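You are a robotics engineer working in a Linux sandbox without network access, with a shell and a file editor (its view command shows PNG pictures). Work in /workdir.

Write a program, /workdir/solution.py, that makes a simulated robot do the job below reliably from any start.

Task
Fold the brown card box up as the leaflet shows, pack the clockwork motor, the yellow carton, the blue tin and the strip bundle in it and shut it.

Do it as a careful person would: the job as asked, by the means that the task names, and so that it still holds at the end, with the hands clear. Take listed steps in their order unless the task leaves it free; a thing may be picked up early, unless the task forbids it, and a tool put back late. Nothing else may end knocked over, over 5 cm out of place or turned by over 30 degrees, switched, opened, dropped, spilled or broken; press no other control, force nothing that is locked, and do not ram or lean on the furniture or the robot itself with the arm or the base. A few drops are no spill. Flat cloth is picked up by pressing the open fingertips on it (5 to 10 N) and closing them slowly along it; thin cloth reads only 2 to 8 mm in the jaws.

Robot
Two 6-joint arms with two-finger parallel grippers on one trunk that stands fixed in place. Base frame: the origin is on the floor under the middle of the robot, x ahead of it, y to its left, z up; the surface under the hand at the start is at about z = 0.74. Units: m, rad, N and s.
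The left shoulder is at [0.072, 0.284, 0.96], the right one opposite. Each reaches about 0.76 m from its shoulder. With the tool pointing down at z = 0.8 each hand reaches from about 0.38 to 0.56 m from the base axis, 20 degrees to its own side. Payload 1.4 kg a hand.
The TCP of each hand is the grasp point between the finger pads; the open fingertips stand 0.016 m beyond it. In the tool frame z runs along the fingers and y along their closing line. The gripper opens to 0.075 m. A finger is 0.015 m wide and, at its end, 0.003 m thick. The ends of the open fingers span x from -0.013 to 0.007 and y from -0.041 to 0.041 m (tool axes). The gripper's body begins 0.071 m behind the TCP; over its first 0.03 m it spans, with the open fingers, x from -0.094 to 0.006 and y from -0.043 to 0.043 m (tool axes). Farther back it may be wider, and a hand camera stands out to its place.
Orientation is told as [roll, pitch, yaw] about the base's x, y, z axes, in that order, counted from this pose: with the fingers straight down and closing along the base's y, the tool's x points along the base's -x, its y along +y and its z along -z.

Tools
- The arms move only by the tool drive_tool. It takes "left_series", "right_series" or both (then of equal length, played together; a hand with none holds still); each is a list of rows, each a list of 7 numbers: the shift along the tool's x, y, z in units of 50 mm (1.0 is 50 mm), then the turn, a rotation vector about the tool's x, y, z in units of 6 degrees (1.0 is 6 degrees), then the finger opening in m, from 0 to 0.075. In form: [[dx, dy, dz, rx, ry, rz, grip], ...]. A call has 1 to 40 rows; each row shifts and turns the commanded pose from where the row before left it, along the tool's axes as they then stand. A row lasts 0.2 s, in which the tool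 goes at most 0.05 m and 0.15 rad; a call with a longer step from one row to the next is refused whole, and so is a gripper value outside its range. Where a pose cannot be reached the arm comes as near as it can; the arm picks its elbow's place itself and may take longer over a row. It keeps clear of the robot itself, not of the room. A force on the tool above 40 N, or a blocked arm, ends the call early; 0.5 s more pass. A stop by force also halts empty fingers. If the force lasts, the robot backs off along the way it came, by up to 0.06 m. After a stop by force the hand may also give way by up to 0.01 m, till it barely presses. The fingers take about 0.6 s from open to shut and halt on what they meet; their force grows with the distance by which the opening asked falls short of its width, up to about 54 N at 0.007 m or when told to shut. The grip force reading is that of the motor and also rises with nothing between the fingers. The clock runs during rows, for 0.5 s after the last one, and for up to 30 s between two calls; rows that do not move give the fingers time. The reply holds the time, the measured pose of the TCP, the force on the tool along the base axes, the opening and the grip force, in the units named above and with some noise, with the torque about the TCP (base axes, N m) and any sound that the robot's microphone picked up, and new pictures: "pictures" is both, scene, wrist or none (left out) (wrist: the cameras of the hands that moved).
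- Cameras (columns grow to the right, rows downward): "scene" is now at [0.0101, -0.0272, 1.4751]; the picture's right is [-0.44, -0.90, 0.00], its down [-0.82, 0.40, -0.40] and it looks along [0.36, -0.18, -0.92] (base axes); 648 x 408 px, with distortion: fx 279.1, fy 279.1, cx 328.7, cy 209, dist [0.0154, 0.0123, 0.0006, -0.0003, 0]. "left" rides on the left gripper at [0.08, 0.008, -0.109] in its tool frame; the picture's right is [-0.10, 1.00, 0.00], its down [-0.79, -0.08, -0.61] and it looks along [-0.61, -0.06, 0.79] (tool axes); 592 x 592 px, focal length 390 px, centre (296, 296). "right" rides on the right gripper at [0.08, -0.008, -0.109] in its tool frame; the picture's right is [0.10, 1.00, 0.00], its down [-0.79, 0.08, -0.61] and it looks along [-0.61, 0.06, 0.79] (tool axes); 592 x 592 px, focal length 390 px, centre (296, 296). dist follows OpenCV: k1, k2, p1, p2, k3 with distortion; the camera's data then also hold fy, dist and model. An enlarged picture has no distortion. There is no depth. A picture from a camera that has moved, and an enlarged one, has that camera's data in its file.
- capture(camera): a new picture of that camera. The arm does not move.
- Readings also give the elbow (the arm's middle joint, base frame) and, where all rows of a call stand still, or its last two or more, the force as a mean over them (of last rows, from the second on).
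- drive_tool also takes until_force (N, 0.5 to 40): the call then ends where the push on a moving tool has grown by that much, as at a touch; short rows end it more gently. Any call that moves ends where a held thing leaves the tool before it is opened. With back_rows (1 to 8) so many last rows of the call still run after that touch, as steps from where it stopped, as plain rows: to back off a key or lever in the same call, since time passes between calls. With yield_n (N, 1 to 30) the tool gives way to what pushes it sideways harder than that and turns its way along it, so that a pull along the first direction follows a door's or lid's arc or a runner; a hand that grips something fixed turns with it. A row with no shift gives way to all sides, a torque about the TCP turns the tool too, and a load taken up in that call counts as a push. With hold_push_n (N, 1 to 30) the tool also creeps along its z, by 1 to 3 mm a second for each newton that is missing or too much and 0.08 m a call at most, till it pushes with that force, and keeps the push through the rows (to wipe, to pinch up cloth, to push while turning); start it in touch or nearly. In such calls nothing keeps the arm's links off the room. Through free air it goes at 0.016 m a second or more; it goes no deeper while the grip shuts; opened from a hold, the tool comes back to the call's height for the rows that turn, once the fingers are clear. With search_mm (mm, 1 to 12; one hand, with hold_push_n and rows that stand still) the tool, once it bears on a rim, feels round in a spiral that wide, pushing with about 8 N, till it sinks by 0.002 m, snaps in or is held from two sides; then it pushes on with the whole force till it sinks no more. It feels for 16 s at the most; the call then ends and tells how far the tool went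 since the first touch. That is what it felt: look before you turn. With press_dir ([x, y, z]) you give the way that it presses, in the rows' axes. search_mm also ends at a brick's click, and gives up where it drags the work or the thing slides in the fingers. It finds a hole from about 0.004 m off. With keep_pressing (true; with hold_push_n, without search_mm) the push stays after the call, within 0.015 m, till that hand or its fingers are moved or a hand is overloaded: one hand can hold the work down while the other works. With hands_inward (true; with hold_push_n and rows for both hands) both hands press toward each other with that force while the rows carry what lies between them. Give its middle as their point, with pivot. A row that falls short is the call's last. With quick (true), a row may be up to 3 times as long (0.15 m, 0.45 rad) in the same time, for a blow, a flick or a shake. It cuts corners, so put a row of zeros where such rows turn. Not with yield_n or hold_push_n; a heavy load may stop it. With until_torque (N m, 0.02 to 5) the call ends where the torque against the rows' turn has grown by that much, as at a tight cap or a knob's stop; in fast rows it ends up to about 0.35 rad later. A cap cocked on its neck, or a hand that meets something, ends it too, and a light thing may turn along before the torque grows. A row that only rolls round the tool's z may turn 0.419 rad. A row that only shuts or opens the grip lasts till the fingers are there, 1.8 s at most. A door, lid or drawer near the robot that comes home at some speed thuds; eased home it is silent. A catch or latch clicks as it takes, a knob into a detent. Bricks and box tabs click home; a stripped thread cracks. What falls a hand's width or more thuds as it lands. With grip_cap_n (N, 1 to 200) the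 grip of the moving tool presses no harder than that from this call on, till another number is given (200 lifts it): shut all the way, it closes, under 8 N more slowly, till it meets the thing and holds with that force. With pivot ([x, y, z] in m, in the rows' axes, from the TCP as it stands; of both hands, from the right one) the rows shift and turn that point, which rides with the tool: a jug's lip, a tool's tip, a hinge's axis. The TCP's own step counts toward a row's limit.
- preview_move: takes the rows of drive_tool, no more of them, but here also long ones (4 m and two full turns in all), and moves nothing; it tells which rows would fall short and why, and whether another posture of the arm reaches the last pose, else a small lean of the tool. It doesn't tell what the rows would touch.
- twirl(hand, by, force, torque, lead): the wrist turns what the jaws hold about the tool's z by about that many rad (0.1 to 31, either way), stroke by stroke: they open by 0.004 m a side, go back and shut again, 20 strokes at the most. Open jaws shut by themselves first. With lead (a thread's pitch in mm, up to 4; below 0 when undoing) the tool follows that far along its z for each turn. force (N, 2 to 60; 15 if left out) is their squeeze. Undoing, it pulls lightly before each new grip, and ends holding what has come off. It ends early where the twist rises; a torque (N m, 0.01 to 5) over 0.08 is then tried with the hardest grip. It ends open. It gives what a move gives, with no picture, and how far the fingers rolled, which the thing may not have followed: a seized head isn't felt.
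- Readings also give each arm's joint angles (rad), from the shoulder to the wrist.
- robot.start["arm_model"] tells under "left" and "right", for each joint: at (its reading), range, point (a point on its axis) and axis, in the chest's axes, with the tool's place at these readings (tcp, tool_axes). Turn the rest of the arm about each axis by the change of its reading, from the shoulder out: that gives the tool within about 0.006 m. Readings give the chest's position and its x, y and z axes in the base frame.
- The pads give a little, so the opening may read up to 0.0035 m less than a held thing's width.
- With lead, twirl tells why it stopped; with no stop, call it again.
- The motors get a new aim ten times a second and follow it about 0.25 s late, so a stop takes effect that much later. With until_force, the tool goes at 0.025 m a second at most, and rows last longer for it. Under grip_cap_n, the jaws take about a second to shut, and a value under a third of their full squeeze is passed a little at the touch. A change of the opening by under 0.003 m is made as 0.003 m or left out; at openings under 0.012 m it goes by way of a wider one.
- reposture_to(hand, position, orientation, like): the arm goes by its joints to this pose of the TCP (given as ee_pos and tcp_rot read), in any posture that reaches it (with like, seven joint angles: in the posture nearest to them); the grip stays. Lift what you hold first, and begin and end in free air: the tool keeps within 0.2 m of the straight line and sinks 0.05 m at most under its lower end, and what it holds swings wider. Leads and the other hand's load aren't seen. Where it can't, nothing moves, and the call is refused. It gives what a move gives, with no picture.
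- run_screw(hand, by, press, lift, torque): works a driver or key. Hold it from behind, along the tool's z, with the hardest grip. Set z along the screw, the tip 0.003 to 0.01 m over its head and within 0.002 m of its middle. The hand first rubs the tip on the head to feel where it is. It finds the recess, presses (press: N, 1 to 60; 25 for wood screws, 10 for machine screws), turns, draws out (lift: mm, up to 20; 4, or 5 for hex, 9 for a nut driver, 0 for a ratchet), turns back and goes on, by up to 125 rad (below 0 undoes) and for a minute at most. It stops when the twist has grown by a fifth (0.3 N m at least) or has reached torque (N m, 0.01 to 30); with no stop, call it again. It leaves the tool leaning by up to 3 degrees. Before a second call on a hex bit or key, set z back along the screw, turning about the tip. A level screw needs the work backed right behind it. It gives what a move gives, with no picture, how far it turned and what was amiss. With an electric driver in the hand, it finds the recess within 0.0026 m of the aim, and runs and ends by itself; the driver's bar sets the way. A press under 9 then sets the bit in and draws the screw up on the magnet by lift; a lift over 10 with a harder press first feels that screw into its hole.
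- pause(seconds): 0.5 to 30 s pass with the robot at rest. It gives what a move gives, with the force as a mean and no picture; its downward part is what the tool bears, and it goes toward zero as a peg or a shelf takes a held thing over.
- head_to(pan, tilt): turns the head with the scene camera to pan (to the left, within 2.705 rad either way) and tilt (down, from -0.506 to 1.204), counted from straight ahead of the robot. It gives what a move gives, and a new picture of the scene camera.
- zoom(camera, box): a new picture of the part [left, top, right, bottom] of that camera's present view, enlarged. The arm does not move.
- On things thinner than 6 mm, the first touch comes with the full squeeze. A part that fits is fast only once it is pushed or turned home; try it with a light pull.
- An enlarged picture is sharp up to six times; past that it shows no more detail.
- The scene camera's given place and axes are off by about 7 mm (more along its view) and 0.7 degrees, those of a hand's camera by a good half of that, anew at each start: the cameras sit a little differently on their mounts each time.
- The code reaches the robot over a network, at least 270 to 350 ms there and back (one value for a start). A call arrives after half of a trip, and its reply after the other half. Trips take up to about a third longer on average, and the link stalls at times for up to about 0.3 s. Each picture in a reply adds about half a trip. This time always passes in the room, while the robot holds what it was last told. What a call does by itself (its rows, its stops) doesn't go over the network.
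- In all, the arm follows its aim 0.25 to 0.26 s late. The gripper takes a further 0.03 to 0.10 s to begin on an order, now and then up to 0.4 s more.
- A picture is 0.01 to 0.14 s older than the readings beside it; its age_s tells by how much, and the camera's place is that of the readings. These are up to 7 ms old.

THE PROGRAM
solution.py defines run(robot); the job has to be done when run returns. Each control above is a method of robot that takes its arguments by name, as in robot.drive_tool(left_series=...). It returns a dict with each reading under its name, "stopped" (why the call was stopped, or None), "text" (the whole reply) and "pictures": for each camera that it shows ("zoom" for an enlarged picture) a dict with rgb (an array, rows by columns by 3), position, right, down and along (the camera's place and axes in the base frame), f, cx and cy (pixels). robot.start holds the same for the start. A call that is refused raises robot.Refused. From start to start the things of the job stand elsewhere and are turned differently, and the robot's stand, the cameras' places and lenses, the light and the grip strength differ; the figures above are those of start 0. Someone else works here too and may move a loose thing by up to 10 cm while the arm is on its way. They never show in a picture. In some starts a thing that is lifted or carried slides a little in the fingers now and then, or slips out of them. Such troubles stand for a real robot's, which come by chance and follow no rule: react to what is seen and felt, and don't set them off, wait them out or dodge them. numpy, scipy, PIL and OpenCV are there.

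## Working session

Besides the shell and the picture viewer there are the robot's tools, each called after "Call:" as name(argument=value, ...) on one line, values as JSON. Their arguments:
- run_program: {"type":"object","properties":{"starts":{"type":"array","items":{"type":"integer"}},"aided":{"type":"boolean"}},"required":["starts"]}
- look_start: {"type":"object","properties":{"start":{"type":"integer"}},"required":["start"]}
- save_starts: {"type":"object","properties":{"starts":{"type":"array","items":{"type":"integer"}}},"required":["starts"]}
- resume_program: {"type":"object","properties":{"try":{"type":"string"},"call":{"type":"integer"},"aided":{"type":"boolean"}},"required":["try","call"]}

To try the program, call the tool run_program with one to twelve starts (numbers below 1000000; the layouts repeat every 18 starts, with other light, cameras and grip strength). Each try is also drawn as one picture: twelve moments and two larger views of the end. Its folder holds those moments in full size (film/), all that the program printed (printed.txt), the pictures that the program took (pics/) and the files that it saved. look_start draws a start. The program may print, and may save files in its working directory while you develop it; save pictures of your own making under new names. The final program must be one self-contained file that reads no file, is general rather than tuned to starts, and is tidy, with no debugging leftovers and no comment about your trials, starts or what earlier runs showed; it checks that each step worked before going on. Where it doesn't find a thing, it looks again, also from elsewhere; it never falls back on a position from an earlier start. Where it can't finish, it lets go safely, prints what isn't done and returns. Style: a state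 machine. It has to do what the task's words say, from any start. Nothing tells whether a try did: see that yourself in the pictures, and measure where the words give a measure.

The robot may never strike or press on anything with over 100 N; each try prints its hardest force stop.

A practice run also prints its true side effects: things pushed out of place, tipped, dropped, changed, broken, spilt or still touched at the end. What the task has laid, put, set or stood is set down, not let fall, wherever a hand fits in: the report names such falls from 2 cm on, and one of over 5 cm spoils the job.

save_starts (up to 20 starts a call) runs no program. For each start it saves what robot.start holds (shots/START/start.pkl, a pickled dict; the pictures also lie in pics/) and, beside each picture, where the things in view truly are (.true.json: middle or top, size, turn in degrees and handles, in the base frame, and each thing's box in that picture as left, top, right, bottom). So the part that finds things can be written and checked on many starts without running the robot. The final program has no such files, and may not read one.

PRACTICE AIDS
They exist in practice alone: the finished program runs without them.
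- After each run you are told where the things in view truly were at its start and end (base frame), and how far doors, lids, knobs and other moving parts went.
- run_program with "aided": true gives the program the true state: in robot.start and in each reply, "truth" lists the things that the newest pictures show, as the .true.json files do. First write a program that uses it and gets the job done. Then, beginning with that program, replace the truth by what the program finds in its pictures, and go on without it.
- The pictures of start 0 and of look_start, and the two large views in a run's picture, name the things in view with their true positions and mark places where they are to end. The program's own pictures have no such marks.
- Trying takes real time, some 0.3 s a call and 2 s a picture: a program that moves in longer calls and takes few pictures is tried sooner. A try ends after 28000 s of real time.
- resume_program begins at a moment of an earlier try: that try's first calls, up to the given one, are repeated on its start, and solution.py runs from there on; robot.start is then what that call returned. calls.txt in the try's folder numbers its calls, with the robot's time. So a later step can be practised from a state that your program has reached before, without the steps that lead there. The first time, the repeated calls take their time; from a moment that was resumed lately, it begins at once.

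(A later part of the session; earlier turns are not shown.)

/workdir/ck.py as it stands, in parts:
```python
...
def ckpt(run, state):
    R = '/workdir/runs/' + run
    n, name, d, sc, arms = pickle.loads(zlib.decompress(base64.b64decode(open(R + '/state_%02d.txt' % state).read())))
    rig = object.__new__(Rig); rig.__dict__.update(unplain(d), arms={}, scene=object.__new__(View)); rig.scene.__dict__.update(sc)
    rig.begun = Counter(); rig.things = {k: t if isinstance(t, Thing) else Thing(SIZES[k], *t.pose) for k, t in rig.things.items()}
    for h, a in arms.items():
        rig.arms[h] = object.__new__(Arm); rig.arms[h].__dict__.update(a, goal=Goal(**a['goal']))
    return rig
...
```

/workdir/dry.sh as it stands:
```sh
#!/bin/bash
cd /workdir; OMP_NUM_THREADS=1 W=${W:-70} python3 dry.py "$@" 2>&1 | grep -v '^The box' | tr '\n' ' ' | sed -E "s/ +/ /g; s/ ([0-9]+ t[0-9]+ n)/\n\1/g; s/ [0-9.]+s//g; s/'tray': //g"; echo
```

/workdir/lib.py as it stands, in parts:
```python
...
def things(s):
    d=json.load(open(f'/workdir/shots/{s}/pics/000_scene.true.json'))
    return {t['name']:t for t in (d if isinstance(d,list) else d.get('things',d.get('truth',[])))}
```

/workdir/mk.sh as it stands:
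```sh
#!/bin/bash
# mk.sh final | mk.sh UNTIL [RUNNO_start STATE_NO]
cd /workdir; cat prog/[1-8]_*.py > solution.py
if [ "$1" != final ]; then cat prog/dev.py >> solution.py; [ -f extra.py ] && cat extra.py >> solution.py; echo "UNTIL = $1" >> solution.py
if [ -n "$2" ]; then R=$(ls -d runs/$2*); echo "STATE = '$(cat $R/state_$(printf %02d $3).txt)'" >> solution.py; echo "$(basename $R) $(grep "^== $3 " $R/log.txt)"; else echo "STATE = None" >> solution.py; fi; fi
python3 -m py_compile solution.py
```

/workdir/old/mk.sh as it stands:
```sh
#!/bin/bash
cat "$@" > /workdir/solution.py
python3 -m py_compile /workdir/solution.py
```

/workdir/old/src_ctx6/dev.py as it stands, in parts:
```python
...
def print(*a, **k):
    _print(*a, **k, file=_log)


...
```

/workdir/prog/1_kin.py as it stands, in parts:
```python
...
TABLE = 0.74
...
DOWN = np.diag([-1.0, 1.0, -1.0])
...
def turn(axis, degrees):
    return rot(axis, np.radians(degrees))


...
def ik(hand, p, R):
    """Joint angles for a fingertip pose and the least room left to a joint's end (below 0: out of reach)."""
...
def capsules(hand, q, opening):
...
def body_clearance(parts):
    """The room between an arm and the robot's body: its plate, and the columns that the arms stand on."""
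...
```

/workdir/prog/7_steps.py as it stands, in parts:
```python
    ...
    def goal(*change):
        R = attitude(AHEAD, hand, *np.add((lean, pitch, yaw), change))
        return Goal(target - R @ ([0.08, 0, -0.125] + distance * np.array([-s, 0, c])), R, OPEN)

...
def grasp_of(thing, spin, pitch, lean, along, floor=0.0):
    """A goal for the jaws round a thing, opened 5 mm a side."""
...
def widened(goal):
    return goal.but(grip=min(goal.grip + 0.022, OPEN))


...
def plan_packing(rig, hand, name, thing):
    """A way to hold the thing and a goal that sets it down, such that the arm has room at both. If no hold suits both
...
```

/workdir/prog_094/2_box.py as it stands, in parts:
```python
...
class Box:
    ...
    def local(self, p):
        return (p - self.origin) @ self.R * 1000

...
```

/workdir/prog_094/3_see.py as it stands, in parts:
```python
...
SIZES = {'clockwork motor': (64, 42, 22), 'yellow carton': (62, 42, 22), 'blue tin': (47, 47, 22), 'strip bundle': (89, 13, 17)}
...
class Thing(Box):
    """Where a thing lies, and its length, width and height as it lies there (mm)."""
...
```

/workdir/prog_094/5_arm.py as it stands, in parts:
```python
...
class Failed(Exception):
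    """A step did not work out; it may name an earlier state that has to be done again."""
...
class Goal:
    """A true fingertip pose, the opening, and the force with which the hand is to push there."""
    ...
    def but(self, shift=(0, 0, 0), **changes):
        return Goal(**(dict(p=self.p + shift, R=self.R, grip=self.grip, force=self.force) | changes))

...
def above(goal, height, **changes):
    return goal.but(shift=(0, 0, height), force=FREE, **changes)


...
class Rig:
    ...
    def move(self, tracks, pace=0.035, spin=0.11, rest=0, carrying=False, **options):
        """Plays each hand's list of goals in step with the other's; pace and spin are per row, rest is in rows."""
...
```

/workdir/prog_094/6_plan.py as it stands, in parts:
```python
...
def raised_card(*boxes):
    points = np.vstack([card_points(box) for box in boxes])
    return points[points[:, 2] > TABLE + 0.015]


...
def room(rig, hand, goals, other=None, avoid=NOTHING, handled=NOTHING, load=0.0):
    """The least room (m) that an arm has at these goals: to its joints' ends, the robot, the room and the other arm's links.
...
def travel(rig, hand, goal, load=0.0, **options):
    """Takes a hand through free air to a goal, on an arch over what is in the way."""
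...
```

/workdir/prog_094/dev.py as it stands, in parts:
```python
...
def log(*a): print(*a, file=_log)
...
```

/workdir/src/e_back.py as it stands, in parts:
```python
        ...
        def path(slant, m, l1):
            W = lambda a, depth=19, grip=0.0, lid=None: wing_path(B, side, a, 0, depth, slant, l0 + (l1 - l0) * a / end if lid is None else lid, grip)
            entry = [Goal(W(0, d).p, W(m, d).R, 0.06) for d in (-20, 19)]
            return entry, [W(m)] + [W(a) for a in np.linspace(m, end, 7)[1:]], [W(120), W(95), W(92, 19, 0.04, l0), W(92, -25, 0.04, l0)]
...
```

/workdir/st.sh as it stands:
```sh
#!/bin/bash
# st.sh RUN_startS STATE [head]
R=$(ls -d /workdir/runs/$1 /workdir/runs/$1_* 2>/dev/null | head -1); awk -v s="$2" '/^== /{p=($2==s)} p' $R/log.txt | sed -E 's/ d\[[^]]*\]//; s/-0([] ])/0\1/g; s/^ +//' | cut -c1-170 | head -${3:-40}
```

```bash
cd /workdir && grep -E "^==|seen|pack|FAIL|EXC|look" runs/099_start121/log.txt | cut -c1-130
```

```text
== 18 pack the clockwork motor call 423 t0
  look 424 [408.  37. 176.] BW0 LID12 m0 | 1 -1 -1 LID9
    seen head motor 95 483 154 s0.97 err 3 1 -1
   pack right [ 277. -437.  149.] (180, 8, 0, 0) to 39 31 0 spare 9/99 room 13 11 3.2s
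    seen hand motor 95 488 155 s1.00 err 2 -5 1
  !FAIL pack the clockwork motor the jaws did not get the clockwork motor
  look 437 [408.  37. 176.] BW0 LID12 m0 | 1 -1 -1 LID9
    seen head motor 21 428 151 s0.97 err 2 1 -1
   pack right [ 354. -388.  147.] (180, 0, 0, 0) to 39 31 0 spare 9/99 room 76 10 3.8s
    seen hand motor 21 431 153 s0.97 err 2 -2 0
  !FAIL pack the clockwork motor test drop
  look 453 [412.  34. 173.] BW0 LID4 m0 | 6 -3 2/7 LID3
    seen head motor -11 214 5 s1.00 err 3 -0 0
   pack right [ 398. -179.   -2.] (0, 0, 0, 0) to 39 31 0 spare 9/99 room 18 10 2.9s
    seen hand motor -12 213 5 s1.01 err 3 0 0
  look 468 [408.  37. 175.] BW4 LID5 m0 | 1 -2 -0 LID8
    seen head motor 34 36 178 s1.01 err 2 1 0
== 19 pack the yellow carton call 470 t1118
  look 471 [409.  37. 175.] BW4 LID5 m0 | 2 -2 -0 LID8
    seen head carton -4 -229 15 s0.94 err -0 1 2
   pack left [433. 265.  10.] (0, -24, 0, 0) to -39 31 0 spare 10/10 room 54 6 5.4s
    seen hand carton -3 -231 14 s0.94 err -1 3 0
  !FAIL pack the yellow carton a move was refused: row 21 steps farther than a row can; nothing moved
  look 490 [408.  37. 175.] BW4 LID5 m0 | 1 -2 -0 LID8
    seen head carton -2 -230 15 s0.94 err -0 1 2
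   pack left [431. 266.  10.] (0, -24, 0, 0) to -39 31 0 spare 10/9 room 56 6 7.6s
    seen hand carton -1 -232 14 s0.94 err -1 3 0
  look 505 [409.  37. 175.] BW4 LID5 m0 | 2 -2 -0 LID8
    seen head carton -37 29 0 s0.99 err 2 2 0
== 20 pack the blue tin call 507 t1201
  look 508 [408.  37. 175.] BW4 LID5 m0 | 1 -2 -0 LID8
    seen head tin 123 -282 18 s1.02 err -1 1 9
  !pack left [310. 329.  13.] (90, 8, 0, 0) to -33 -32 10 spare 9/17 room 68 1 9.2s
    seen hand tin 126 -283 113 s1.02 err -3 2 -76
  !FAIL pack the blue tin a move was refused: row 4 steps farther than a row can; nothing moved
  look 524 [409.  37. 175.] BW4 LID5 m0 | 2 -2 -0 LID8
    seen head tin -13 -17 17 s1.00 err 2 1 15
  !pack left [424.  53.  12.] (240, 8, 0, 0) to -33 -32 40 spare 9/16 room 0 1 5.9s
    seen hand tin -11 -13 53 s1.02 err -1 -3 51
  look 539 [408.  37. 175.] BW4 LID5 m0 | 1 -2 -0 LID8
    seen head tin -36 -33 43 s1.00 err 2 1 18
== 21 pack the strip bundle call 541 t1292
  look 542 [409.  37. 175.] BW4 LID5 m0 | 2 -2 -0 LID8
    seen head bundle 178 509 126 s0.27 err 4 3 -8
  !pack right [ 187. -455.  121.] (180, 40, 0, 0) to -9 437 50 spare -406/99 room 9 19 3.6s
    seen hand bundle 181 519 135 s0.98 err 0 -7 1
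  !FAIL pack the strip bundle a move was refused: row 18 steps farther than a row can; nothing moved
  look 561 [408.  37. 175.] BW4 LID5 m0 | 1 -2 -0 LID8
    seen head bundle 179 510 126 s0.27 err 3 4 -8
  !pack right [ 186. -455.  121.] (180, 40, 8, 0) to -10 438 50 spare -406/99 room 12 13 3.8s
    seen hand bundle 182 520 135 s0.98 err -1 -6 1
  look 576 [409.  37. 175.] BW4 LID5 m0 | 2 -2 -0 LID8
    seen head bundle -8 434 42 s0.99 err 0 3 -2
  !pack right [ 379. -396.   38.] (180, 16, 0, 0) to 30 -29 150 spare 7/8 room 15 1 4.5s
    seen hand bundle -6 441 44 s0.96 err -2 -4 0
  look 591 [408.  37. 175.] BW4 LID5 m0 | 1 -2 -0 LID8
    seen head bundle 29 -31 148 s0.72 err 0 4 -2
== 22 tuck in the near back ear call 593 t1416
  look 594 [409.  37. 175.] NBE87 m0 | 2 -2 -0 
== 23 tuck in the far back ear call 594 t1416
  look 595 [408.  37. 175.] FBE94 m0 | 1 -2 -0 
== 24 shut the lid call 595 t1416
  look 596 [409.  37. 175.] BW4 LID5 m0 | 2 -2 -0 LID8
  look 619 [408.  41. 175.] BW90 LID92 m0 | 1 -2 0 LID91
== 25 press the lid home call 619 t1483
  look 620 [408.  41. 175.] BW91 LID92 m0 | 1 -2 0 LID91
  look 628 [408.  41. 175.] BW91 LID92 m0 | 1 -2 0 LID95
== end
```

```bash
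cd /workdir && ./st.sh 099_start121 20 24 | cut -c1-150; ./st.sh 099_start121 19 22 | cut -c1-150
```

```text
== 20 pack the blue tin call 507 t1201
look 508 [408.  37. 175.] BW4 LID5 m0 | 1 -2 0 LID8
seen head tin 123 -282 18 s1.02 err -1 1 9
!pack left [310. 329.  13.] (90, 8, 0, 0) to -33 -32 10 spare 9/17 room 68 1 9.2s
~ 511 l[122 -278 75]e[-1 0 1]F[0 0 0]o75.0 | 1 -2 0 
seen hand tin 126 -283 113 s1.02 err -3 2 -76
. 513 l[124 -281 6]e[-1 -1 1]F[0 0 -1]o75.0 | 1 -2 0 
. 514 l[124 -280 4]e[0 -1 0]F[0 0 0]o47.3 | 1 -2 0 
. 515 l[127 -279 72]e[2 1 -3]F[0 -1 2]o47.3 | 1 -2 0 
~ 516 l[-9 -19 83]e[1 1 -2]F[0 0 0]o47.3 | 1 -2 0 
. 517 l[-10 -19 83]e[0 1 -2]F[0 0 0]o75.0 | 1 -2 0 
. 518 l[-10 -19 83]e[0 1 -2]F[0 0 0]o75.0 | 1 -2 0 
. 519 l[-10 -20 84]e[0 0 -1]F[0 0 0] | 1 -2 0 
!FAIL pack the blue tin a move was refused: row 4 steps farther than a row can; nothing moved
. 520 l[-10 -20 84]e[0 0 0]F[0 0 0] r[36 481 290]e[0 0 0]F[0 0 0]o74.7 | 1 -2 0 
choose withdraw [0, 0.02, 0] 10 0.0s
. 521 l[-9 -21 98]e[1 -1 -6]F[0 1 2] | 1 -2 0 
~ 522 l[106 -315 288]e[0 0 -2]F[0 0 1] | 1 -2 0 
s l 0 0 -2 -> 0 0 -1
look 524 [409.  37. 175.] BW4 LID5 m0 | 2 -2 0 LID8
seen head tin -13 -17 17 s1.00 err 2 1 15
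!pack left [424.  53.  12.] (240, 8, 0, 0) to -33 -32 40 spare 9/16 room 0 1 5.9s
~ 527 l[-14 -21 77]e[0 0 2]F[0 0 -1]o74.7 | 2 -2 0 
seen hand tin -11 -13 53 s1.02 err -1 -3 51
== 19 pack the yellow carton call 470 t1118
look 471 [409.  37. 175.] BW4 LID5 m0 | 2 -2 0 LID8
seen head carton -4 -229 15 s0.94 err 0 1 2
pack left [433. 265.  10.] (0, -24, 0, 0) to -39 31 0 spare 10/10 room 54 6 5.4s
~ 474 l[-4 -230 76]e[-1 -1 2]F[0 0 -1]o74.7 | 2 -2 0 
seen hand carton -3 -231 14 s0.94 err -1 3 0
. 476 l[-3 -231 7]e[-1 0 2]F[0 0 -1]o74.7 | 2 -2 0 
. 477 l[-2 -231 5]e[1 0 1]F[0 0 -1]o41.3 | 2 -2 0 
. 478 l[2 -232 71]e[4 0 -4]F[0 0 1]o41.3 | 2 -2 0 
~ 479 l[2 -232 71]e[4 0 -4]F[0 0 1]o41.3 | 2 -2 0 
. 480 l[2 -232 70]e[4 0 -4]F[0 0 2]o41.3 | 2 -2 0 
~ 481 l[0 -232 90]e[2 0 1]F[-1 0 -1]o41.3 | 2 -2 0 
. 482 l[0 -231 17]e[2 0 0]F[-1 0 -1]o41.3 | 2 -2 0 
. 483 l[1 -231 5]e[3 0 2]F[-1 0 -4]o41.5 | 2 -2 0 
. 484 l[-1 -231 5]e[1 0 0]F[0 0 -1]o52.2 | 2 -2 0 
. 485 l[-2 -231 92]e[0 1 -3]F[0 0 2]o52.2 | 2 -2 0 
!FAIL pack the yellow carton a move was refused: row 21 steps farther than a row can; nothing moved
. 486 l[-3 -231 92]e[0 0 0]F[0 0 0]o72.2 r[37 481 290]e[0 0 0]F[0 0 0]o71.7 | 2 -2 0 
choose withdraw [0.06, 0.02, 0] 103 0.0s
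. 487 l[21 -225 164]e[0 -1 -3]F[1 0 1]o72.2 | 2 -2 0 
~ 488 l[105 -315 289]e[-1 0 -1]F[0 0 1]o72.2 | 2 -2 0 
s l 1 0 -1 -> 1 0 -1
```

```bash
cd /workdir && cat > extra.py <<'E'
DROPS = {'clockwork motor': (0.38, -0.42), 'yellow carton': (0.42, 0.26), 'blue tin': (0.38, 0.26)}
_sd = set_down; CUR = []
_pk = close_look
def close_look(rig, hand, name): CUR[:] = [name]; return _pk(rig, hand, name)
def set_down(rig, hand, goal):
    if CUR[0] not in DROPS: return _sd(rig, hand, goal)
    p = DROPS.pop(CUR[0])
    goals = [Goal((*p, TABLE + 0.034), turn(Z, yaw) @ turn(X, s * 66) @ DOWN) for yaw in range(0, 360, 15) for s in (1, -1)]
    g = max(goals, key=lambda g: room(rig, hand, [g, above(g, 0.08), g.but(shift=0.03 * Z - 0.04 * g.R[:, 2])], avoid=raised_card(rig.box)))
    log('  test room', room(rig, hand, [g]))
    travel(rig, hand, above(g, 0.08), load=0.035); rig.move({hand: [g]}, pace=0.02)
    rig.move({hand: [g.but(grip=0.06)]}, rest=4, grip_cap_n=200)
    rig.move({hand: [rig.arms[hand].goal.but(shift=-0.04 * g.R[:, 2]), rig.arms[hand].goal.but(shift=0.04 * Z - 0.04 * g.R[:, 2])]}, pace=0.01)
    raise Failed('test drop')
E
./mk.sh 99 095_start121 18
```

```text
095_start121 == 18 pack the clockwork motor call 423 t1016
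```

Call:
resume_program(try="095_start121", call=423, aided=true)

```text
start 121: the program ran to its end; ended at 1476 s after 188 calls; force stops 0; side effects: none; picture: runs/100_start121/film.png
truly, at the start (base frame, m): brown card box middle [0.294, 0.02, 0.741], turned -167.0 degrees; clockwork motor middle [0.274, -0.438, 0.751], turned -30.0 degrees; brown card box inside top [0.294, 0.019, 0.743], turned -167.0 degrees; yellow carton middle [0.433, 0.264, 0.751], turned -171.0 degrees; blue tin middle [0.311, 0.328, 0.751], turned 4.0 degrees; brown card box front wall middle [0.268, 0.127, 0.741], turned to -0.0 degrees (shut 90.0, open 0.0); brown card box left side middle [0.41, 0.048, 0.741], turned to 0.0 degrees (shut 90.0, open 0.0); brown card box left front ear middle [0.385, 0.152, 0.741], turned to -0.0 degrees (shut 90.0, open 0.0); brown card box wall top middle [0.261, 0.157, 0.741], turned to -0.0 degrees (shut 90.0, open 0.0); brown card box inner wall middle [0.254, 0.186, 0.741], turned to -0.0 degrees (shut 90.0, open 0.0); brown card box back wall middle [0.319, -0.086, 0.741], turned to -0.0 degrees (shut 90.0, open 0.0); brown card box right side middle [0.178, -0.007, 0.741], turned to 0.0 degrees (shut 90.0, open 0.0); brown card box lid middle [0.343, -0.187, 0.741], turned to 0.0 degrees (shut 90.0, open 0.0); brown card box left back ear middle [0.434, -0.057, 0.741], turned to 0.0 degrees (shut 90.0, open 0.0); brown card box right lid wing middle [0.239, -0.216, 0.741], turned to 0.0 degrees (shut 90.0, open 0.0); brown card box right back ear middle [0.203, -0.112, 0.741], turned to 0.0 degrees (shut 90.0, open 0.0)
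truly, at the end (base frame, m): brown card box middle [0.409, 0.041, 0.741], turned 175.0 degrees; blue tin middle [0.445, 0.07, 0.754], turned -106.0 degrees; brown card box wall top middle [0.416, 0.119, 0.797], turned to 85.2 degrees (shut 90.0, open 0.0); brown card box front wall middle [0.416, 0.123, 0.769], turned to 89.5 degrees (shut 90.0, open 0.0); brown card box inner wall middle [0.415, 0.116, 0.77], turned to 94.1 degrees (shut 90.0, open 0.0); brown card box lid flap middle [0.415, 0.111, 0.767], turned to 85.2 degrees (shut 90.0, open 0.0); brown card box right side middle [0.318, 0.049, 0.769], turned to 89.7 degrees (shut 90.0, open 0.0); brown card box right lid wing middle [0.323, 0.044, 0.772], turned to 92.1 degrees (shut 90.0, open 0.0); brown card box lid middle [0.409, 0.034, 0.793], turned to 94.6 degrees (shut 90.0, open 0.0)
truly, parts that move: brown card box front wall turns from 90 (shut) to 0 (open) degrees: -0 at the start, -0 to 89.5 on the way, 89.5 at the end; brown card box left side turns from 90 (shut) to 0 (open) degrees: 0 at the start, 0 to 89.7 on the way, 89.7 at the end; brown card box left front ear turns from 90 (shut) to 0 (open) degrees: -0 at the start, -0 to -0 on the way, -0 at the end; brown card box wall top turns from 90 (shut) to 0 (open) degrees: -0 at the start, -0 to 85.2 on the way, 85.2 at the end; brown card box inner wall turns from 90 (shut) to 0 (open) degrees: -0 at the start, -0 to 94.1 on the way, 94.1 at the end; brown card box back wall turns from 90 (shut) to 0 (open) degrees: -0 at the start, -0 to 90.5 on the way, 87.9 at the end; brown card box right side turns from 90 (shut) to 0 (open) degrees: 0 at the start, 0 to 89.7 on the way, 89.7 at the end; brown card box lid turns from 90 (shut) to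 0 (open) degrees: 0 at the start, 0 to 94.6 on the way, 94.6 at the end
pack the clockwork motor: the jaws did not get the clockwork motor
pack the clockwork motor: test drop
pack the yellow carton: test drop
letting go: a move was cut short: stopped in row 2 (left hand): the arm was blocked; the commanded pose is now the measured one
pack the blue tin: test drop
The box is folded, packed and shut.
```

```bash
cd /workdir && grep -E "^==|seen|pack|FAIL|EXC|test" runs/100_start121/log.txt | cut -c1-130
```

```text
== 18 pack the clockwork motor call 423 t0
    seen head motor 95 483 154 s0.97 err 3 1 0
   pack right [ 277. -437.  150.] (180, 8, 0, 0) to 39 31 0 spare 9/99 room 13 11 2.8s
    seen hand motor 95 488 155 s1.00 err 2 -5 1
  !FAIL pack the clockwork motor the jaws did not get the clockwork motor
    seen head motor 20 428 152 s0.97 err 2 1 -1
   pack right [ 354. -388.  147.] (180, 0, 0, 0) to 39 31 0 spare 9/99 room 76 10 3.8s
    seen hand motor 20 431 153 s0.98 err 2 -3 0
  test room 0.02211822837274247
  !FAIL pack the clockwork motor test drop
    seen head motor -14 450 154 s0.96 err 2 2 -1
   pack right [ 387. -413.  149.] (180, 0, 0, 0) to 39 31 0 spare 9/99 room 90 10 3.8s
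    seen hand motor -15 454 155 s0.98 err 3 -2 1
    seen head motor 35 33 0 s0.99 err 3 1 0
== 19 pack the yellow carton call 471 t1123
    seen head carton -5 -230 15 s0.94 err -0 1 2
   pack left [433. 265.  10.] (0, -24, 0, 0) to -39 31 0 spare 10/11 room 54 6 5.2s
    seen hand carton -4 -233 14 s0.94 err -1 4 0
  test room 0.027399356775616116
  !FAIL pack the yellow carton test drop
    seen head carton 11 -209 0 s0.94 err -1 2 2
   pack left [415. 246. 176.] (180, -24, 0, 0) to -39 31 0 spare 10/11 room 60 6 5.2s
    seen hand carton 12 -209 175 s0.94 err -2 1 -3
    seen head carton -38 29 0 s0.99 err 2 1 -2
== 20 pack the blue tin call 508 t1205
    seen head tin 122 -284 145 s1.02 err -1 1 -44
  !pack left [310. 329. 140.] (180, 8, 0, 0) to -33 -32 100 spare 9/17 room 60 1 9.7s
    seen hand tin 123 -285 76 s1.02 err -1 2 67
  test room 0.027399356775616116
  !FAIL pack the blue tin test drop
    seen head tin 30 -204 104 s1.02 err -0 1 22
  !pack left [396. 241.  99.] (0, 8, 0, 0) to -33 -32 100 spare 9/17 room 52 1 8.0s
    seen hand tin 32 -203 149 s1.02 err -3 1 67
    seen head tin -34 -33 175 s1.00 err 2 1 -84
== 21 pack the strip bundle call 543 t1301
    seen head bundle 179 509 126 s0.27 err 4 3 -8
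  !pack right [ 187. -455.  121.] (180, 40, 0, 0) to -8 437 50 spare -406/99 room 9 19 3.7s
    seen hand bundle 183 519 135 s0.97 err -0 -7 1
    seen head bundle -7 432 50 s0.99 err 1 3 1
  !pack right [ 379. -394.   45.] (0, 16, 0, 0) to 30 -29 150 spare 7/7 room 28 1 5.3s
    seen hand bundle -9 433 50 s0.97 err 3 1 1
    seen head bundle 27 -29 148 s0.73 err 2 3 -2
== 22 tuck in the near back ear call 576 t1382
== 23 tuck in the far back ear call 577 t1382
== 24 shut the lid call 578 t1382
== 25 press the lid home call 602 t1448
== end
```

```bash
cd /workdir && rm extra.py && ./mk.sh 99 && ./dry.sh 2>&1 | grep '!' | cut -c1-230; ./mk.sh final; ls *.png /tmp/*leaf*.png 2>/dev/null | head -20; ls runs | head -5
```

```text
2 t1014 n380 {} 14T[0.43, 0.035, 170, 8, 30, 55] 25 15T[0.43, 0.035, 155, 8, 0, 55] 25 17T[0.43, 0.035, 170, 12, 0] 25 19:!pack left [ 690. 99. -100.] (90, -48, -8, 0) to -39 -32 170 spare 6/2
13 t1049 n397 {} 5:!arrange:lleaf@1 [38, 20, 50] -1 14T[0.43, 0.035, 170, 8, 30, 70] 12 15T[0.43, 0.035, 155, 8, 0, 55] 25 17T[0.43, 0.035, 170, 12, 0] 25
16 t1050 n397 {} 9:!! {lbody: -4} call 183 14T[0.43, 0.1, 170, 8, 30, 55] 24 15T[0.43, 0.035, 155, 8, 0, 55] 25 17T[0.43, 0.035, 170, 12, 0] 25 21:!pack right [ 198. -368. -123.] (180, -8, 16, 0) to 30 28 30 spare 8/8
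002_start3
003_start8
004_start8
005_start8
006_start8
```

```bash
cd /workdir; cat > /tmp/t4.py <<'E'
import sys; sys.path.insert(0,'/workdir')
from ck import *
rig=ckpt('092_start106',21); name='strip bundle'
for pose in ((0.198,-0.368,-123),(0.2,-0.372,-120),(0.195,-0.362,-127)):
    th=Thing(SIZES[name],*pose); rig.things[name]=th
    hold,put=plan_packing(rig,'right',name,th)
    g=widened(grasp_of(th,*hold)); q,play=ik('right',g.p,g.R)
    print(pose,hold,q,play,room(rig,'right',[g]),room(rig,'right',[above(g,.08)]),body_clearance(capsules('right',q,g.grip)), rig.box.local(put.p))
E
python3 /tmp/t4.py; ./st.sh 092_start106 21 30 | cut -c1-120
```

```text
(0.198, -0.368, -123) (180, 16, 16, -22.5) [-0.013  0.489  2.381  0.657  1.648 -0.953] 0.673095430430739 0.0114583556770104 0.012571213028807959 0.015751007213772518 [ 11.763 -13.734  11.156]
(0.2, -0.372, -120) (180, 8, 16, -22.5) [-0.094  0.403  2.452  0.597  1.578 -1.12 ] 0.6017119831398952 0.009690638769156244 0.012862423747126572 0.014621230035308758 [ 11.719 -14.001   9.792]
(0.195, -0.362, -127) (180, 16, 16, -22.5) [-0.018  0.493  2.374  0.664  1.623 -0.893] 0.6800092068250327 0.009240116862064631 0.01159263782837428 0.014839234037749482 [ 11.763 -13.734  11.156]
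== 21 pack the strip bundle call 491 t1126
look 492 [431.  38. 170.] BW2 LID13 m0 | 1 0 0 LID12
seen head bundle 161 441 68 s0.67 err -1 -1 1
!pack right [ 197. -369.   58.] (0, 16, 16, 22.5) to 30 -20 160 spare 6/6 room 10 -1 1.5s
~ 495 r[154 421 79]e[0 -1 0]F[0 1 -1]o45.9 | 1 0 0 
seen hand bundle 158 439 68 s0.88 err 2 1 1
. 497 r[151 421 9]e[0 0 1]F[0 0 -1]o45.9 | 1 0 0 
. 498 r[152 421 8]e[1 1 0]F[0 0 1]o12.7 | 1 0 0 
. 499 r[150 421 76]e[-1 0 -3]F[0 -1 2]o12.7 | 1 0 0 
~ 500 r[11 -9 92]e[0 5 -4]F[0 -1 1]o12.7 | 1 0 0 
. 501 r[11 -10 20]e[-1 4 -4]F[0 -1 1]o12.7 | 1 0 0 
. 502 r[9 -13 20]e[-2 1 11]F[0 -2 -4]o12.7 | 1 0 0 
. 503 r[10 -17 21]e[-1 -3 10]F[0 -1 -2]o22.7 | 1 0 0 
. 504 r[14 -13 97]e[2 1 -4]F[0 1 1]o22.7 | 1 0 0 
~ 505 r[18 488 287]e[0 0 -3]F[0 0 1]o22.7 | 1 0 0 
s r 0 0 -3 -> 1 0 -1
look 507 [431.  38. 170.] BW2 LID13 m0 | 1 0 0 LID12
seen head bundle 25 -25 154 s0.73 err 2 5 -3
```

Call:
run_program(starts=[126,128,130,132,133,134,135,136,139,140,142,143])

```text
start 126: the program ran to its end; ended at 1395 s after 585 calls; force stops 0; side effects: none; picture: runs/101_start126/film.png
truly, at the start (base frame, m): brown card box middle [0.297, -0.152, 0.741], turned -154.0 degrees; clockwork motor middle [0.271, -0.538, 0.751], turned 14.0 degrees; brown card box inside top [0.298, -0.154, 0.743], turned -154.0 degrees; yellow carton middle [0.513, 0.089, 0.751], turned 65.0 degrees; blue tin middle [0.27, 0.195, 0.751], turned 128.0 degrees; strip bundle middle [0.391, -0.525, 0.748], turned 58.0 degrees; brown card box right lid wing middle [0.293, -0.394, 0.741], turned to 0.0 degrees (shut 90.0, open 0.0); brown card box right back ear middle [0.236, -0.301, 0.741], turned to 0.0 degrees (shut 90.0, open 0.0); brown card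 box lid middle [0.389, -0.345, 0.741], turned to 0.0 degrees (shut 90.0, open 0.0); brown card box back wall middle [0.344, -0.251, 0.741], turned to -0.0 degrees (shut 90.0, open 0.0); brown card box right side middle [0.19, -0.204, 0.741], turned to 0.0 degrees (shut 90.0, open 0.0); brown card box lid flap middle [0.432, -0.434, 0.741], turned to 0.0 degrees (shut 90.0, open 0.0); brown card box left lid wing middle [0.488, -0.301, 0.741], turned to 0.0 degrees (shut 90.0, open 0.0); brown card box left back ear middle [0.451, -0.198, 0.741], turned to 0.0 degrees (shut 90.0, open 0.0); brown card box right front ear middle [0.143, -0.106, 0.741], turned to -0.0 degrees (shut 90.0, open 0.0); brown card box left side middle [0.405, -0.101, 0.741], turned to 0.0 degrees (shut 90.0, open 0.0)
truly, at the end (base frame, m): brown card box middle [0.426, -0.04, 0.741], turned 170.0 degrees; clockwork motor middle [0.384, -0.057, 0.764], turned -11.0 degrees; brown card box inside top [0.426, -0.042, 0.743], turned 170.0 degrees; yellow carton middle [0.518, 0.085, 0.751], turned 75.0 degrees; blue tin middle [0.27, 0.195, 0.751], turned 128.0 degrees; strip bundle middle [0.391, -0.525, 0.748], turned 58.0 degrees; brown card box lid flap middle [0.375, -0.32, 0.806], turned to 76.0 degrees (shut 90.0, open 0.0); brown card box right lid wing middle [0.304, -0.23, 0.786], turned to 92.6 degrees (shut 90.0, open 0.0); brown card box lid middle [0.388, -0.247, 0.764], turned to 9.9 degrees (shut 90.0, open 0.0); brown card box left lid wing middle [0.473, -0.261, 0.786], turned to 92.5 degrees (shut 90.0, open 0.0); brown card box wall top middle [0.44, 0.037, 0.797], turned to 82.9 degrees (shut 90.0, open 0.0); brown card box front wall middle [0.44, 0.041, 0.769], turned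 to 89.5 degrees (shut 90.0, open 0.0); brown card box inner wall middle [0.439, 0.034, 0.77], turned to 96.3 degrees (shut 90.0, open 0.0); leaflet middle [0.65, -0.301, 0.873], turned -95.0 degrees; brown card box right side middle [0.335, -0.024, 0.769], turned to 89.1 degrees (shut 90.0, open 0.0); brown card box back wall middle [0.406, -0.147, 0.744], turned to 4.3 degrees (shut 90.0, open 0.0)
truly, parts that move: brown card box right lid wing turns from 90 (shut) to 0 (open) degrees: 0 at the start, 0 to 155.4 on the way, 92.6 at the end; brown card box right back ear turns from 90 (shut) to 0 (open) degrees: 0 at the start, -30.9 to 159.6 on the way, 91.1 at the end; brown card box lid turns from 90 (shut) to 0 (open) degrees: 0 at the start, -2 to 55.2 on the way, 9.9 at the end; brown card box back wall turns from 90 (shut) to 0 (open) degrees: -0 at the start, -0 to 26.3 on the way, 4.3 at the end; brown card box right side turns from 90 (shut) to 0 (open) degrees: 0 at the start, 0 to 147.8 on the way, 89.1 at the end; brown card box lid flap turns from 90 (shut) to 0 (open) degrees: 0 at the start, -15.7 to 133.5 on the way, 76 at the end; brown card box left lid wing turns from 90 (shut) to 0 (open) degrees: 0 at the start, -0.2 to 155.3 on the way, 92.5 at the end; brown card box left back ear turns from 90 (shut) to 0 (open) degrees: 0 at the start, -27.9 to 160.8 on the way, 91.8 at the end
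pack the clockwork motor: a move was cut short: stopped in row 4 (right hand): the held thing left the tool; the commanded pose is now the measured one
Not done: pack the clockwork motor, pack the yellow carton, pack the blue tin, pack the strip bundle, tuck in the near back ear, tuck in the far back ear, shut the lid, press the lid home.

start 128: the program ran to its end; ended at 1216 s after 523 calls; force stops 0; side effects: none; picture: runs/101_start128/film.png
truly, at the start (base frame, m): brown card box middle [0.449, -0.075, 0.741], turned -172.0 degrees; brown card box inside top [0.449, -0.077, 0.743], turned -172.0 degrees; yellow carton middle [0.69, 0.099, 0.751], turned -100.0 degrees; blue tin middle [0.521, 0.272, 0.751], turned 71.0 degrees; strip bundle middle [0.493, -0.555, 0.748], turned -41.0 degrees; brown card box right front ear middle [0.316, 0.015, 0.741], turned to -0.0 degrees (shut 90.0, open 0.0); brown card box right back ear middle [0.346, -0.198, 0.741], turned to 0.0 degrees (shut 90.0, open 0.0); brown card box right lid wing middle [0.372, -0.305, 0.741], turned to 0.0 degrees (shut 90.0, open 0.0); brown card box right side middle [0.331, -0.092, 0.741], turned to 0.0 degrees (shut 90.0, open 0.0); brown card box inner wall middle [0.425, 0.094, 0.741], turned to -0.0 degrees (shut 90.0, open 0.0); brown card box wall top middle [0.43, 0.064, 0.741], turned to -0.0 degrees (shut 90.0, open 0.0); brown card box front wall middle [0.434, 0.033, 0.741], turned to -0.0 degrees (shut 90.0, open 0.0); brown card box back wall middle [0.465, -0.183, 0.741], turned to -0.0 degrees (shut 90.0, open 0.0); brown card box lid middle [0.479, -0.286, 0.741], turned to 0.0 degrees (shut 90.0, open 0.0); brown card box lid flap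 middle [0.493, -0.385, 0.741], turned to 0.0 degrees (shut 90.0, open 0.0); brown card box left lid wing middle [0.587, -0.274, 0.741], turned to 0.0 degrees (shut 90.0, open 0.0)
truly, at the end (base frame, m): brown card box middle [0.431, 0.046, 0.741], turned 170.0 degrees; blue tin middle [0.461, 0.01, 0.754], turned -162.0 degrees; brown card box wall top middle [0.444, 0.123, 0.797], turned to 84.7 degrees (shut 90.0, open 0.0); brown card box front wall middle [0.445, 0.127, 0.769], turned to 89.5 degrees (shut 90.0, open 0.0); brown card box inner wall middle [0.443, 0.12, 0.77], turned to 94.6 degrees (shut 90.0, open 0.0); brown card box lid flap middle [0.443, 0.115, 0.767], turned to 85.3 degrees (shut 90.0, open 0.0); brown card box right side middle [0.341, 0.061, 0.769], turned to 89.7 degrees (shut 90.0, open 0.0); brown card box right lid wing middle [0.345, 0.056, 0.772], turned to 91.2 degrees (shut 90.0, open 0.0); brown card box lid middle [0.43, 0.039, 0.793], turned to 94.6 degrees (shut 90.0, open 0.0); brown card box right back ear middle [0.356, -0.021, 0.769], turned to 89.5 degrees (shut 90.0, open 0.0); brown card box left lid wing middle [0.515, 0.027, 0.772], turned to 92.5 degrees (shut 90.0, open 0.0); brown card box left side middle [0.521, 0.031, 0.769], turned to 89.7 degrees (shut 90.0, open 0.0); brown card box back wall middle [0.417, -0.036, 0.769], turned to 87.9 degrees (shut 90.0, open 0.0)
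truly, parts that move: brown card box right front ear turns from 90 (shut) to 0 (open) degrees: -0 at the start, -28.2 to 153.1 on the way, 89.6 at the end; brown card box right back ear turns from 90 (shut) to 0 (open) degrees: 0 at the start, -28.2 to 154.8 on the way, 89.5 at the end; brown card box right lid wing turns from 90 (shut) to 0 (open) degrees: 0 at the start, 0 to 153.1 on the way, 91.2 at the end; brown card box right side turns from 90 (shut) to 0 (open) degrees: 0 at the start, 0 to 147.1 on the way, 89.7 at the end; brown card box inner wall turns from 90 (shut) to 0 (open) degrees: -0 at the start, -0 to 109.6 on the way, 94.6 at the end; brown card box wall top turns from 90 (shut) to 0 (open) degrees: -0 at the start, -0.1 to 97.3 on the way, 84.7 at the end; brown card box front wall turns from 90 (shut) to 0 (open) degrees: -0 at the start, -0 to 90.7 on the way, 89.5 at the end; brown card box back wall turns from 90 (shut) to 0 (open) degrees: -0 at the start, -0 to 90.5 on the way, 87.9 at the end
The box is folded, packed and shut.

start 130: the program ran to its end; ended at 1227 s after 509 calls; force stops 0; side effects: none; picture: runs/101_start130/film.png
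truly, at the start (base frame, m): brown card box middle [0.484, 0.088, 0.741], turned 160.0 degrees; clockwork motor middle [0.403, -0.293, 0.751], turned 142.0 degrees; brown card box inside top [0.484, 0.086, 0.743], turned 160.0 degrees; yellow carton middle [0.389, 0.336, 0.751], turned 94.0 degrees; blue tin middle [0.531, 0.376, 0.751], turned -179.0 degrees; strip bundle middle [0.586, -0.311, 0.748], turned -15.0 degrees; brown card box right side middle [0.372, 0.128, 0.741], turned to -0.0 degrees (shut 90.0, open 0.0); brown card box right lid wing middle [0.309, -0.08, 0.741], turned to 0.0 degrees (shut 90.0, open 0.0); brown card box right back ear middle [0.336, 0.027, 0.741], turned to 0.0 degrees (shut 90.0, open 0.0); brown card box right front ear middle [0.409, 0.229, 0.741], turned to -0.0 degrees (shut 90.0, open 0.0); brown card box lid middle [0.412, -0.113, 0.741], turned to -0.0 degrees (shut 90.0, open 0.0); brown card box lid flap middle [0.379, -0.207, 0.741], turned to 0.0 degrees (shut 90.0, open 0.0); brown card box back wall middle [0.447, -0.015, 0.741], turned to -0.0 degrees (shut 90.0, open 0.0); brown card box front wall middle [0.521, 0.19, 0.741], turned to -0.0 degrees (shut 90.0, open 0.0); brown card box wall top middle [0.532, 0.219, 0.741], turned to -0.0 degrees (shut 90.0, open 0.0); brown card box inner wall middle [0.542, 0.248, 0.741], turned to -0.0 degrees (shut 90.0, open 0.0)
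truly, at the end (base frame, m): brown card box middle [0.409, 0.078, 0.741], turned 170.0 degrees; clockwork motor middle [0.366, 0.05, 0.754], turned 170.0 degrees; yellow carton middle [0.439, 0.044, 0.754], turned -10.0 degrees; blue tin middle [0.444, 0.105, 0.754], turned 150.0 degrees; brown card box wall top middle [0.422, 0.155, 0.797], turned to 86.4 degrees (shut 90.0, open 0.0); brown card box front wall middle [0.422, 0.159, 0.769], turned to 89.5 degrees (shut 90.0, open 0.0); brown card box inner wall middle [0.421, 0.151, 0.77], turned to 92.8 degrees (shut 90.0, open 0.0); brown card box lid flap middle [0.42, 0.147, 0.768], turned to 85.7 degrees (shut 90.0, open 0.0); brown card box right side middle [0.318, 0.093, 0.769], turned to 89.7 degrees (shut 90.0, open 0.0); brown card box right lid wing middle [0.323, 0.088, 0.772], turned to 91.9 degrees (shut 90.0, open 0.0); brown card box lid middle [0.407, 0.071, 0.794], turned to 94.2 degrees (shut 90.0, open 0.0); brown card box left lid wing middle [0.493, 0.059, 0.772], turned to 92.0 degrees (shut 90.0, open 0.0); brown card box left side middle [0.499, 0.062, 0.769], turned to 89.7 degrees (shut 90.0, open 0.0); brown card box right back ear middle [0.334, 0.012, 0.769], turned to 90.9 degrees (shut 90.0, open 0.0)
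truly, parts that move: brown card box right side turns from 90 (shut) to 0 (open) degrees: -0 at the start, -0.1 to 148.2 on the way, 89.7 at the end; brown card box right lid wing turns from 90 (shut) to 0 (open) degrees: 0 at the start, 0 to 154.3 on the way, 91.9 at the end; brown card box right back ear turns from 90 (shut) to 0 (open) degrees: 0 at the start, -32.9 to 159.8 on the way, 90.9 at the end; brown card box right front ear turns from 90 (shut) to 0 (open) degrees: -0 at the start, -33 to 157.3 on the way, 89.6 at the end; brown card box lid turns from 90 (shut) to 0 (open) degrees: -0 at the start, -1.8 to 94.2 on the way, 94.2 at the end; brown card box lid flap turns from 90 (shut) to 0 (open) degrees: 0 at the start, -15.6 to 133.5 on the way, 85.7 at the end; brown card box back wall turns from 90 (shut) to 0 (open) degrees: -0 at the start, -0 to 90.5 on the way, 88 at the end; brown card box front wall turns from 90 (shut) to 0 (open) degrees: -0 at the start, -0 to 90.6 on the way, 89.5 at the end
pack the blue tin: the jaws did not get the blue tin
The box is folded, packed and shut.

start 132: the program ran to its end; ended at 1239 s after 526 calls; force stops 0; side effects: none; picture: runs/101_start132/film.png
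truly, at the start (base frame, m): brown card box middle [0.349, -0.141, 0.741], turned -149.0 degrees; clockwork motor middle [0.495, -0.612, 0.751], turned 144.0 degrees; brown card box inside top [0.349, -0.143, 0.743], turned -149.0 degrees; yellow carton middle [0.306, 0.21, 0.751], turned 127.0 degrees; blue tin middle [0.434, 0.238, 0.751], turned 32.0 degrees; strip bundle middle [0.256, -0.485, 0.748], turned 65.0 degrees; brown card box inner wall middle [0.26, 0.004, 0.741], turned to -0.0 degrees (shut 90.0, open 0.0); brown card box wall top middle [0.276, -0.022, 0.741], turned to -0.0 degrees (shut 90.0, open 0.0); brown card box right back ear middle [0.303, -0.295, 0.741], turned to 0.0 degrees (shut 90.0, open 0.0); brown card box front wall middle [0.292, -0.048, 0.741], turned to -0.0 degrees (shut 90.0, open 0.0); brown card box right lid wing middle [0.369, -0.383, 0.741], turned to 0.0 degrees (shut 90.0, open 0.0); brown card box left front ear middle [0.394, 0.012, 0.741], turned to -0.0 degrees (shut 90.0, open 0.0); brown card box back wall middle [0.405, -0.235, 0.741], turned to -0.0 degrees (shut 90.0, open 0.0); brown card box lid middle [0.46, -0.323, 0.741], turned to 0.0 degrees (shut 90.0, open 0.0); brown card box right front ear middle [0.191, -0.111, 0.741], turned to -0.0 degrees (shut 90.0, open 0.0); brown card box right side middle [0.247, -0.203, 0.741], turned to 0.0 degrees (shut 90.0, open 0.0)
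truly, at the end (base frame, m): brown card box middle [0.432, 0.036, 0.741], turned 170.0 degrees; yellow carton middle [0.465, -0.001, 0.754], turned 171.0 degrees; blue tin middle [0.405, 0.07, 0.754], turned 28.0 degrees; strip bundle middle [0.461, 0.05, 0.751], turned -149.0 degrees; brown card box wall top middle [0.446, 0.114, 0.797], turned to 84.0 degrees (shut 90.0, open 0.0); brown card box front wall middle [0.446, 0.117, 0.769], turned to 89.5 degrees (shut 90.0, open 0.0); brown card box inner wall middle [0.445, 0.11, 0.77], turned to 95.2 degrees (shut 90.0, open 0.0); brown card box lid flap middle [0.444, 0.105, 0.767], turned to 85.2 degrees (shut 90.0, open 0.0); brown card box right side middle [0.342, 0.052, 0.769], turned to 89.7 degrees (shut 90.0, open 0.0); brown card box right lid wing middle [0.347, 0.046, 0.772], turned to 92.0 degrees (shut 90.0, open 0.0); brown card box lid middle [0.431, 0.029, 0.793], turned to 94.6 degrees (shut 90.0, open 0.0); brown card box right back ear middle [0.358, -0.031, 0.769], turned to 89.5 degrees (shut 90.0, open 0.0); brown card box left lid wing middle [0.516, 0.017, 0.772], turned to 92.8 degrees (shut 90.0, open 0.0)
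truly, parts that move: brown card box inner wall turns from 90 (shut) to 0 (open) degrees: -0 at the start, -0 to 109 on the way, 95.2 at the end; brown card box wall top turns from 90 (shut) to 0 (open) degrees: -0 at the start, -0.1 to 96.9 on the way, 84 at the end; brown card box right back ear turns from 90 (shut) to 0 (open) degrees: 0 at the start, -36.5 to 157 on the way, 89.5 at the end; brown card box front wall turns from 90 (shut) to 0 (open) degrees: -0 at the start, -0 to 90.5 on the way, 89.5 at the end; brown card box right lid wing turns from 90 (shut) to 0 (open) degrees: 0 at the start, 0 to 154.5 on the way, 92 at the end; brown card box left front ear turns from 90 (shut) to 0 (open) degrees: -0 at the start, -27.9 to 149.5 on the way, 89.6 at the end; brown card box back wall turns from 90 (shut) to 0 (open) degrees: -0 at the start, -0 to 90.5 on the way, 87.9 at the end; brown card box lid turns from 90 (shut) to 0 (open) degrees: 0 at the start, -2 to 94.6 on the way, 94.6 at the end
The box is folded, packed and shut.

start 133: the program ran to its end; ended at 1214 s after 509 calls; force stops 0; side effects: none; picture: runs/101_start133/film.png
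truly, at the start (base frame, m): brown card box middle [0.473, -0.01, 0.741], turned -167.0 degrees; clockwork motor middle [0.606, -0.429, 0.751], turned 19.0 degrees; brown card box inside top [0.473, -0.011, 0.743], turned -167.0 degrees; blue tin middle [0.461, 0.289, 0.751], turned -83.0 degrees; strip bundle middle [0.522, -0.508, 0.748], turned 36.0 degrees; brown card box right front ear middle [0.333, 0.07, 0.741], turned to -0.0 degrees (shut 90.0, open 0.0); brown card box right back ear middle [0.38, -0.14, 0.741], turned to 0.0 degrees (shut 90.0, open 0.0); brown card box right lid wing middle [0.414, -0.245, 0.741], turned to 0.0 degrees (shut 90.0, open 0.0); brown card box right side middle [0.356, -0.035, 0.741], turned to 0.0 degrees (shut 90.0, open 0.0); brown card box front wall middle [0.449, 0.097, 0.741], turned to -0.0 degrees (shut 90.0, open 0.0); brown card box wall top middle [0.442, 0.127, 0.741], turned to -0.0 degrees (shut 90.0, open 0.0); brown card box inner wall middle [0.436, 0.157, 0.741], turned to -0.0 degrees (shut 90.0, open 0.0); brown card box back wall middle [0.496, -0.116, 0.741], turned to -0.0 degrees (shut 90.0, open 0.0); brown card box lid middle [0.519, -0.218, 0.741], turned to 0.0 degrees (shut 90.0, open 0.0); brown card box lid flap middle [0.54, -0.315, 0.741], turned to 0.0 degrees (shut 90.0, open 0.0); brown card box left front ear middle [0.566, 0.121, 0.741], turned to -0.0 degrees (shut 90.0, open 0.0)
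truly, at the end (base frame, m): brown card box middle [0.434, 0.047, 0.741], turned 171.0 degrees; blue tin middle [0.475, 0.069, 0.754], turned -131.0 degrees; brown card box wall top middle [0.446, 0.125, 0.797], turned to 83.6 degrees (shut 90.0, open 0.0); brown card box front wall middle [0.447, 0.128, 0.769], turned to 89.5 degrees (shut 90.0, open 0.0); brown card box inner wall middle [0.446, 0.121, 0.77], turned to 95.6 degrees (shut 90.0, open 0.0); brown card box lid flap middle [0.445, 0.117, 0.767], turned to 85.5 degrees (shut 90.0, open 0.0); brown card box right side middle [0.343, 0.062, 0.769], turned to 89.7 degrees (shut 90.0, open 0.0); brown card box right lid wing middle [0.348, 0.057, 0.772], turned to 92.2 degrees (shut 90.0, open 0.0); brown card box lid middle [0.433, 0.04, 0.793], turned to 94.4 degrees (shut 90.0, open 0.0)
truly, parts that move: brown card box right front ear turns from 90 (shut) to 0 (open) degrees: -0 at the start, -35.4 to 154.2 on the way, 89.6 at the end; brown card box right back ear turns from 90 (shut) to 0 (open) degrees: 0 at the start, -35.4 to 159.5 on the way, 90.6 at the end; brown card box right lid wing turns from 90 (shut) to 0 (open) degrees: 0 at the start, 0 to 154.9 on the way, 92.2 at the end; brown card box right side turns from 90 (shut) to 0 (open) degrees: 0 at the start, -0.1 to 148.9 on the way, 89.7 at the end; brown card box front wall turns from 90 (shut) to 0 (open) degrees: -0 at the start, -0 to 90.3 on the way, 89.5 at the end; brown card box wall top turns from 90 (shut) to 0 (open) degrees: -0 at the start, -0 to 97.1 on the way, 83.6 at the end; brown card box inner wall turns from 90 (shut) to 0 (open) degrees: -0 at the start, -0 to 109 on the way, 95.6 at the end; brown card box back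 wall turns from 90 (shut) to 0 (open) degrees: -0 at the start, -0 to 90.5 on the way, 87.9 at the end
The box is folded, packed and shut.

start 134: the program ran to its end; ended at 1233 s after 527 calls; force stops 1, the hardest at 40 N; side effects: none; picture: runs/101_start134/film.png
truly, at the start (base frame, m): brown card box middle [0.35, -0.035, 0.741], turned -172.0 degrees; clockwork motor middle [0.425, -0.527, 0.751], turned 76.0 degrees; brown card box inside top [0.35, -0.037, 0.743], turned -172.0 degrees; yellow carton middle [0.348, 0.237, 0.751], turned -16.0 degrees; blue tin middle [0.436, 0.315, 0.751], turned 154.0 degrees; strip bundle middle [0.287, -0.477, 0.748], turned 47.0 degrees; brown card box right front ear middle [0.217, 0.055, 0.741], turned to -0.0 degrees (shut 90.0, open 0.0); brown card box wall top middle [0.33, 0.104, 0.741], turned to -0.0 degrees (shut 90.0, open 0.0); brown card box front wall middle [0.335, 0.073, 0.741], turned to -0.0 degrees (shut 90.0, open 0.0); brown card box inner wall middle [0.326, 0.134, 0.741], turned to -0.0 degrees (shut 90.0, open 0.0); brown card box lid middle [0.379, -0.247, 0.741], turned to 0.0 degrees (shut 90.0, open 0.0); brown card box right lid wing middle [0.272, -0.265, 0.741], turned to 0.0 degrees (shut 90.0, open 0.0); brown card box back wall middle [0.364, -0.144, 0.741], turned to -0.0 degrees (shut 90.0, open 0.0); brown card box right back ear middle [0.246, -0.158, 0.741], turned to 0.0 degrees (shut 90.0, open 0.0); brown card box right side middle [0.231, -0.052, 0.741], turned to 0.0 degrees (shut 90.0, open 0.0); brown card box lid flap middle [0.392, -0.345, 0.741], turned to 0.0 degrees (shut 90.0, open 0.0)
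truly, at the end (base frame, m): brown card box middle [0.431, 0.052, 0.741], turned 171.0 degrees; blue tin middle [0.47, 0.079, 0.754], turned 57.0 degrees; brown card box wall top middle [0.443, 0.129, 0.797], turned to 86.2 degrees (shut 90.0, open 0.0); brown card box front wall middle [0.444, 0.132, 0.769], turned to 89.5 degrees (shut 90.0, open 0.0); brown card box inner wall middle [0.443, 0.125, 0.77], turned to 93.1 degrees (shut 90.0, open 0.0); brown card box lid flap middle [0.442, 0.121, 0.768], turned to 85.6 degrees (shut 90.0, open 0.0); brown card box right side middle [0.341, 0.065, 0.769], turned to 89.7 degrees (shut 90.0, open 0.0); brown card box right lid wing middle [0.345, 0.06, 0.772], turned to 91.6 degrees (shut 90.0, open 0.0); brown card box lid middle [0.43, 0.045, 0.794], turned to 94.3 degrees (shut 90.0, open 0.0)
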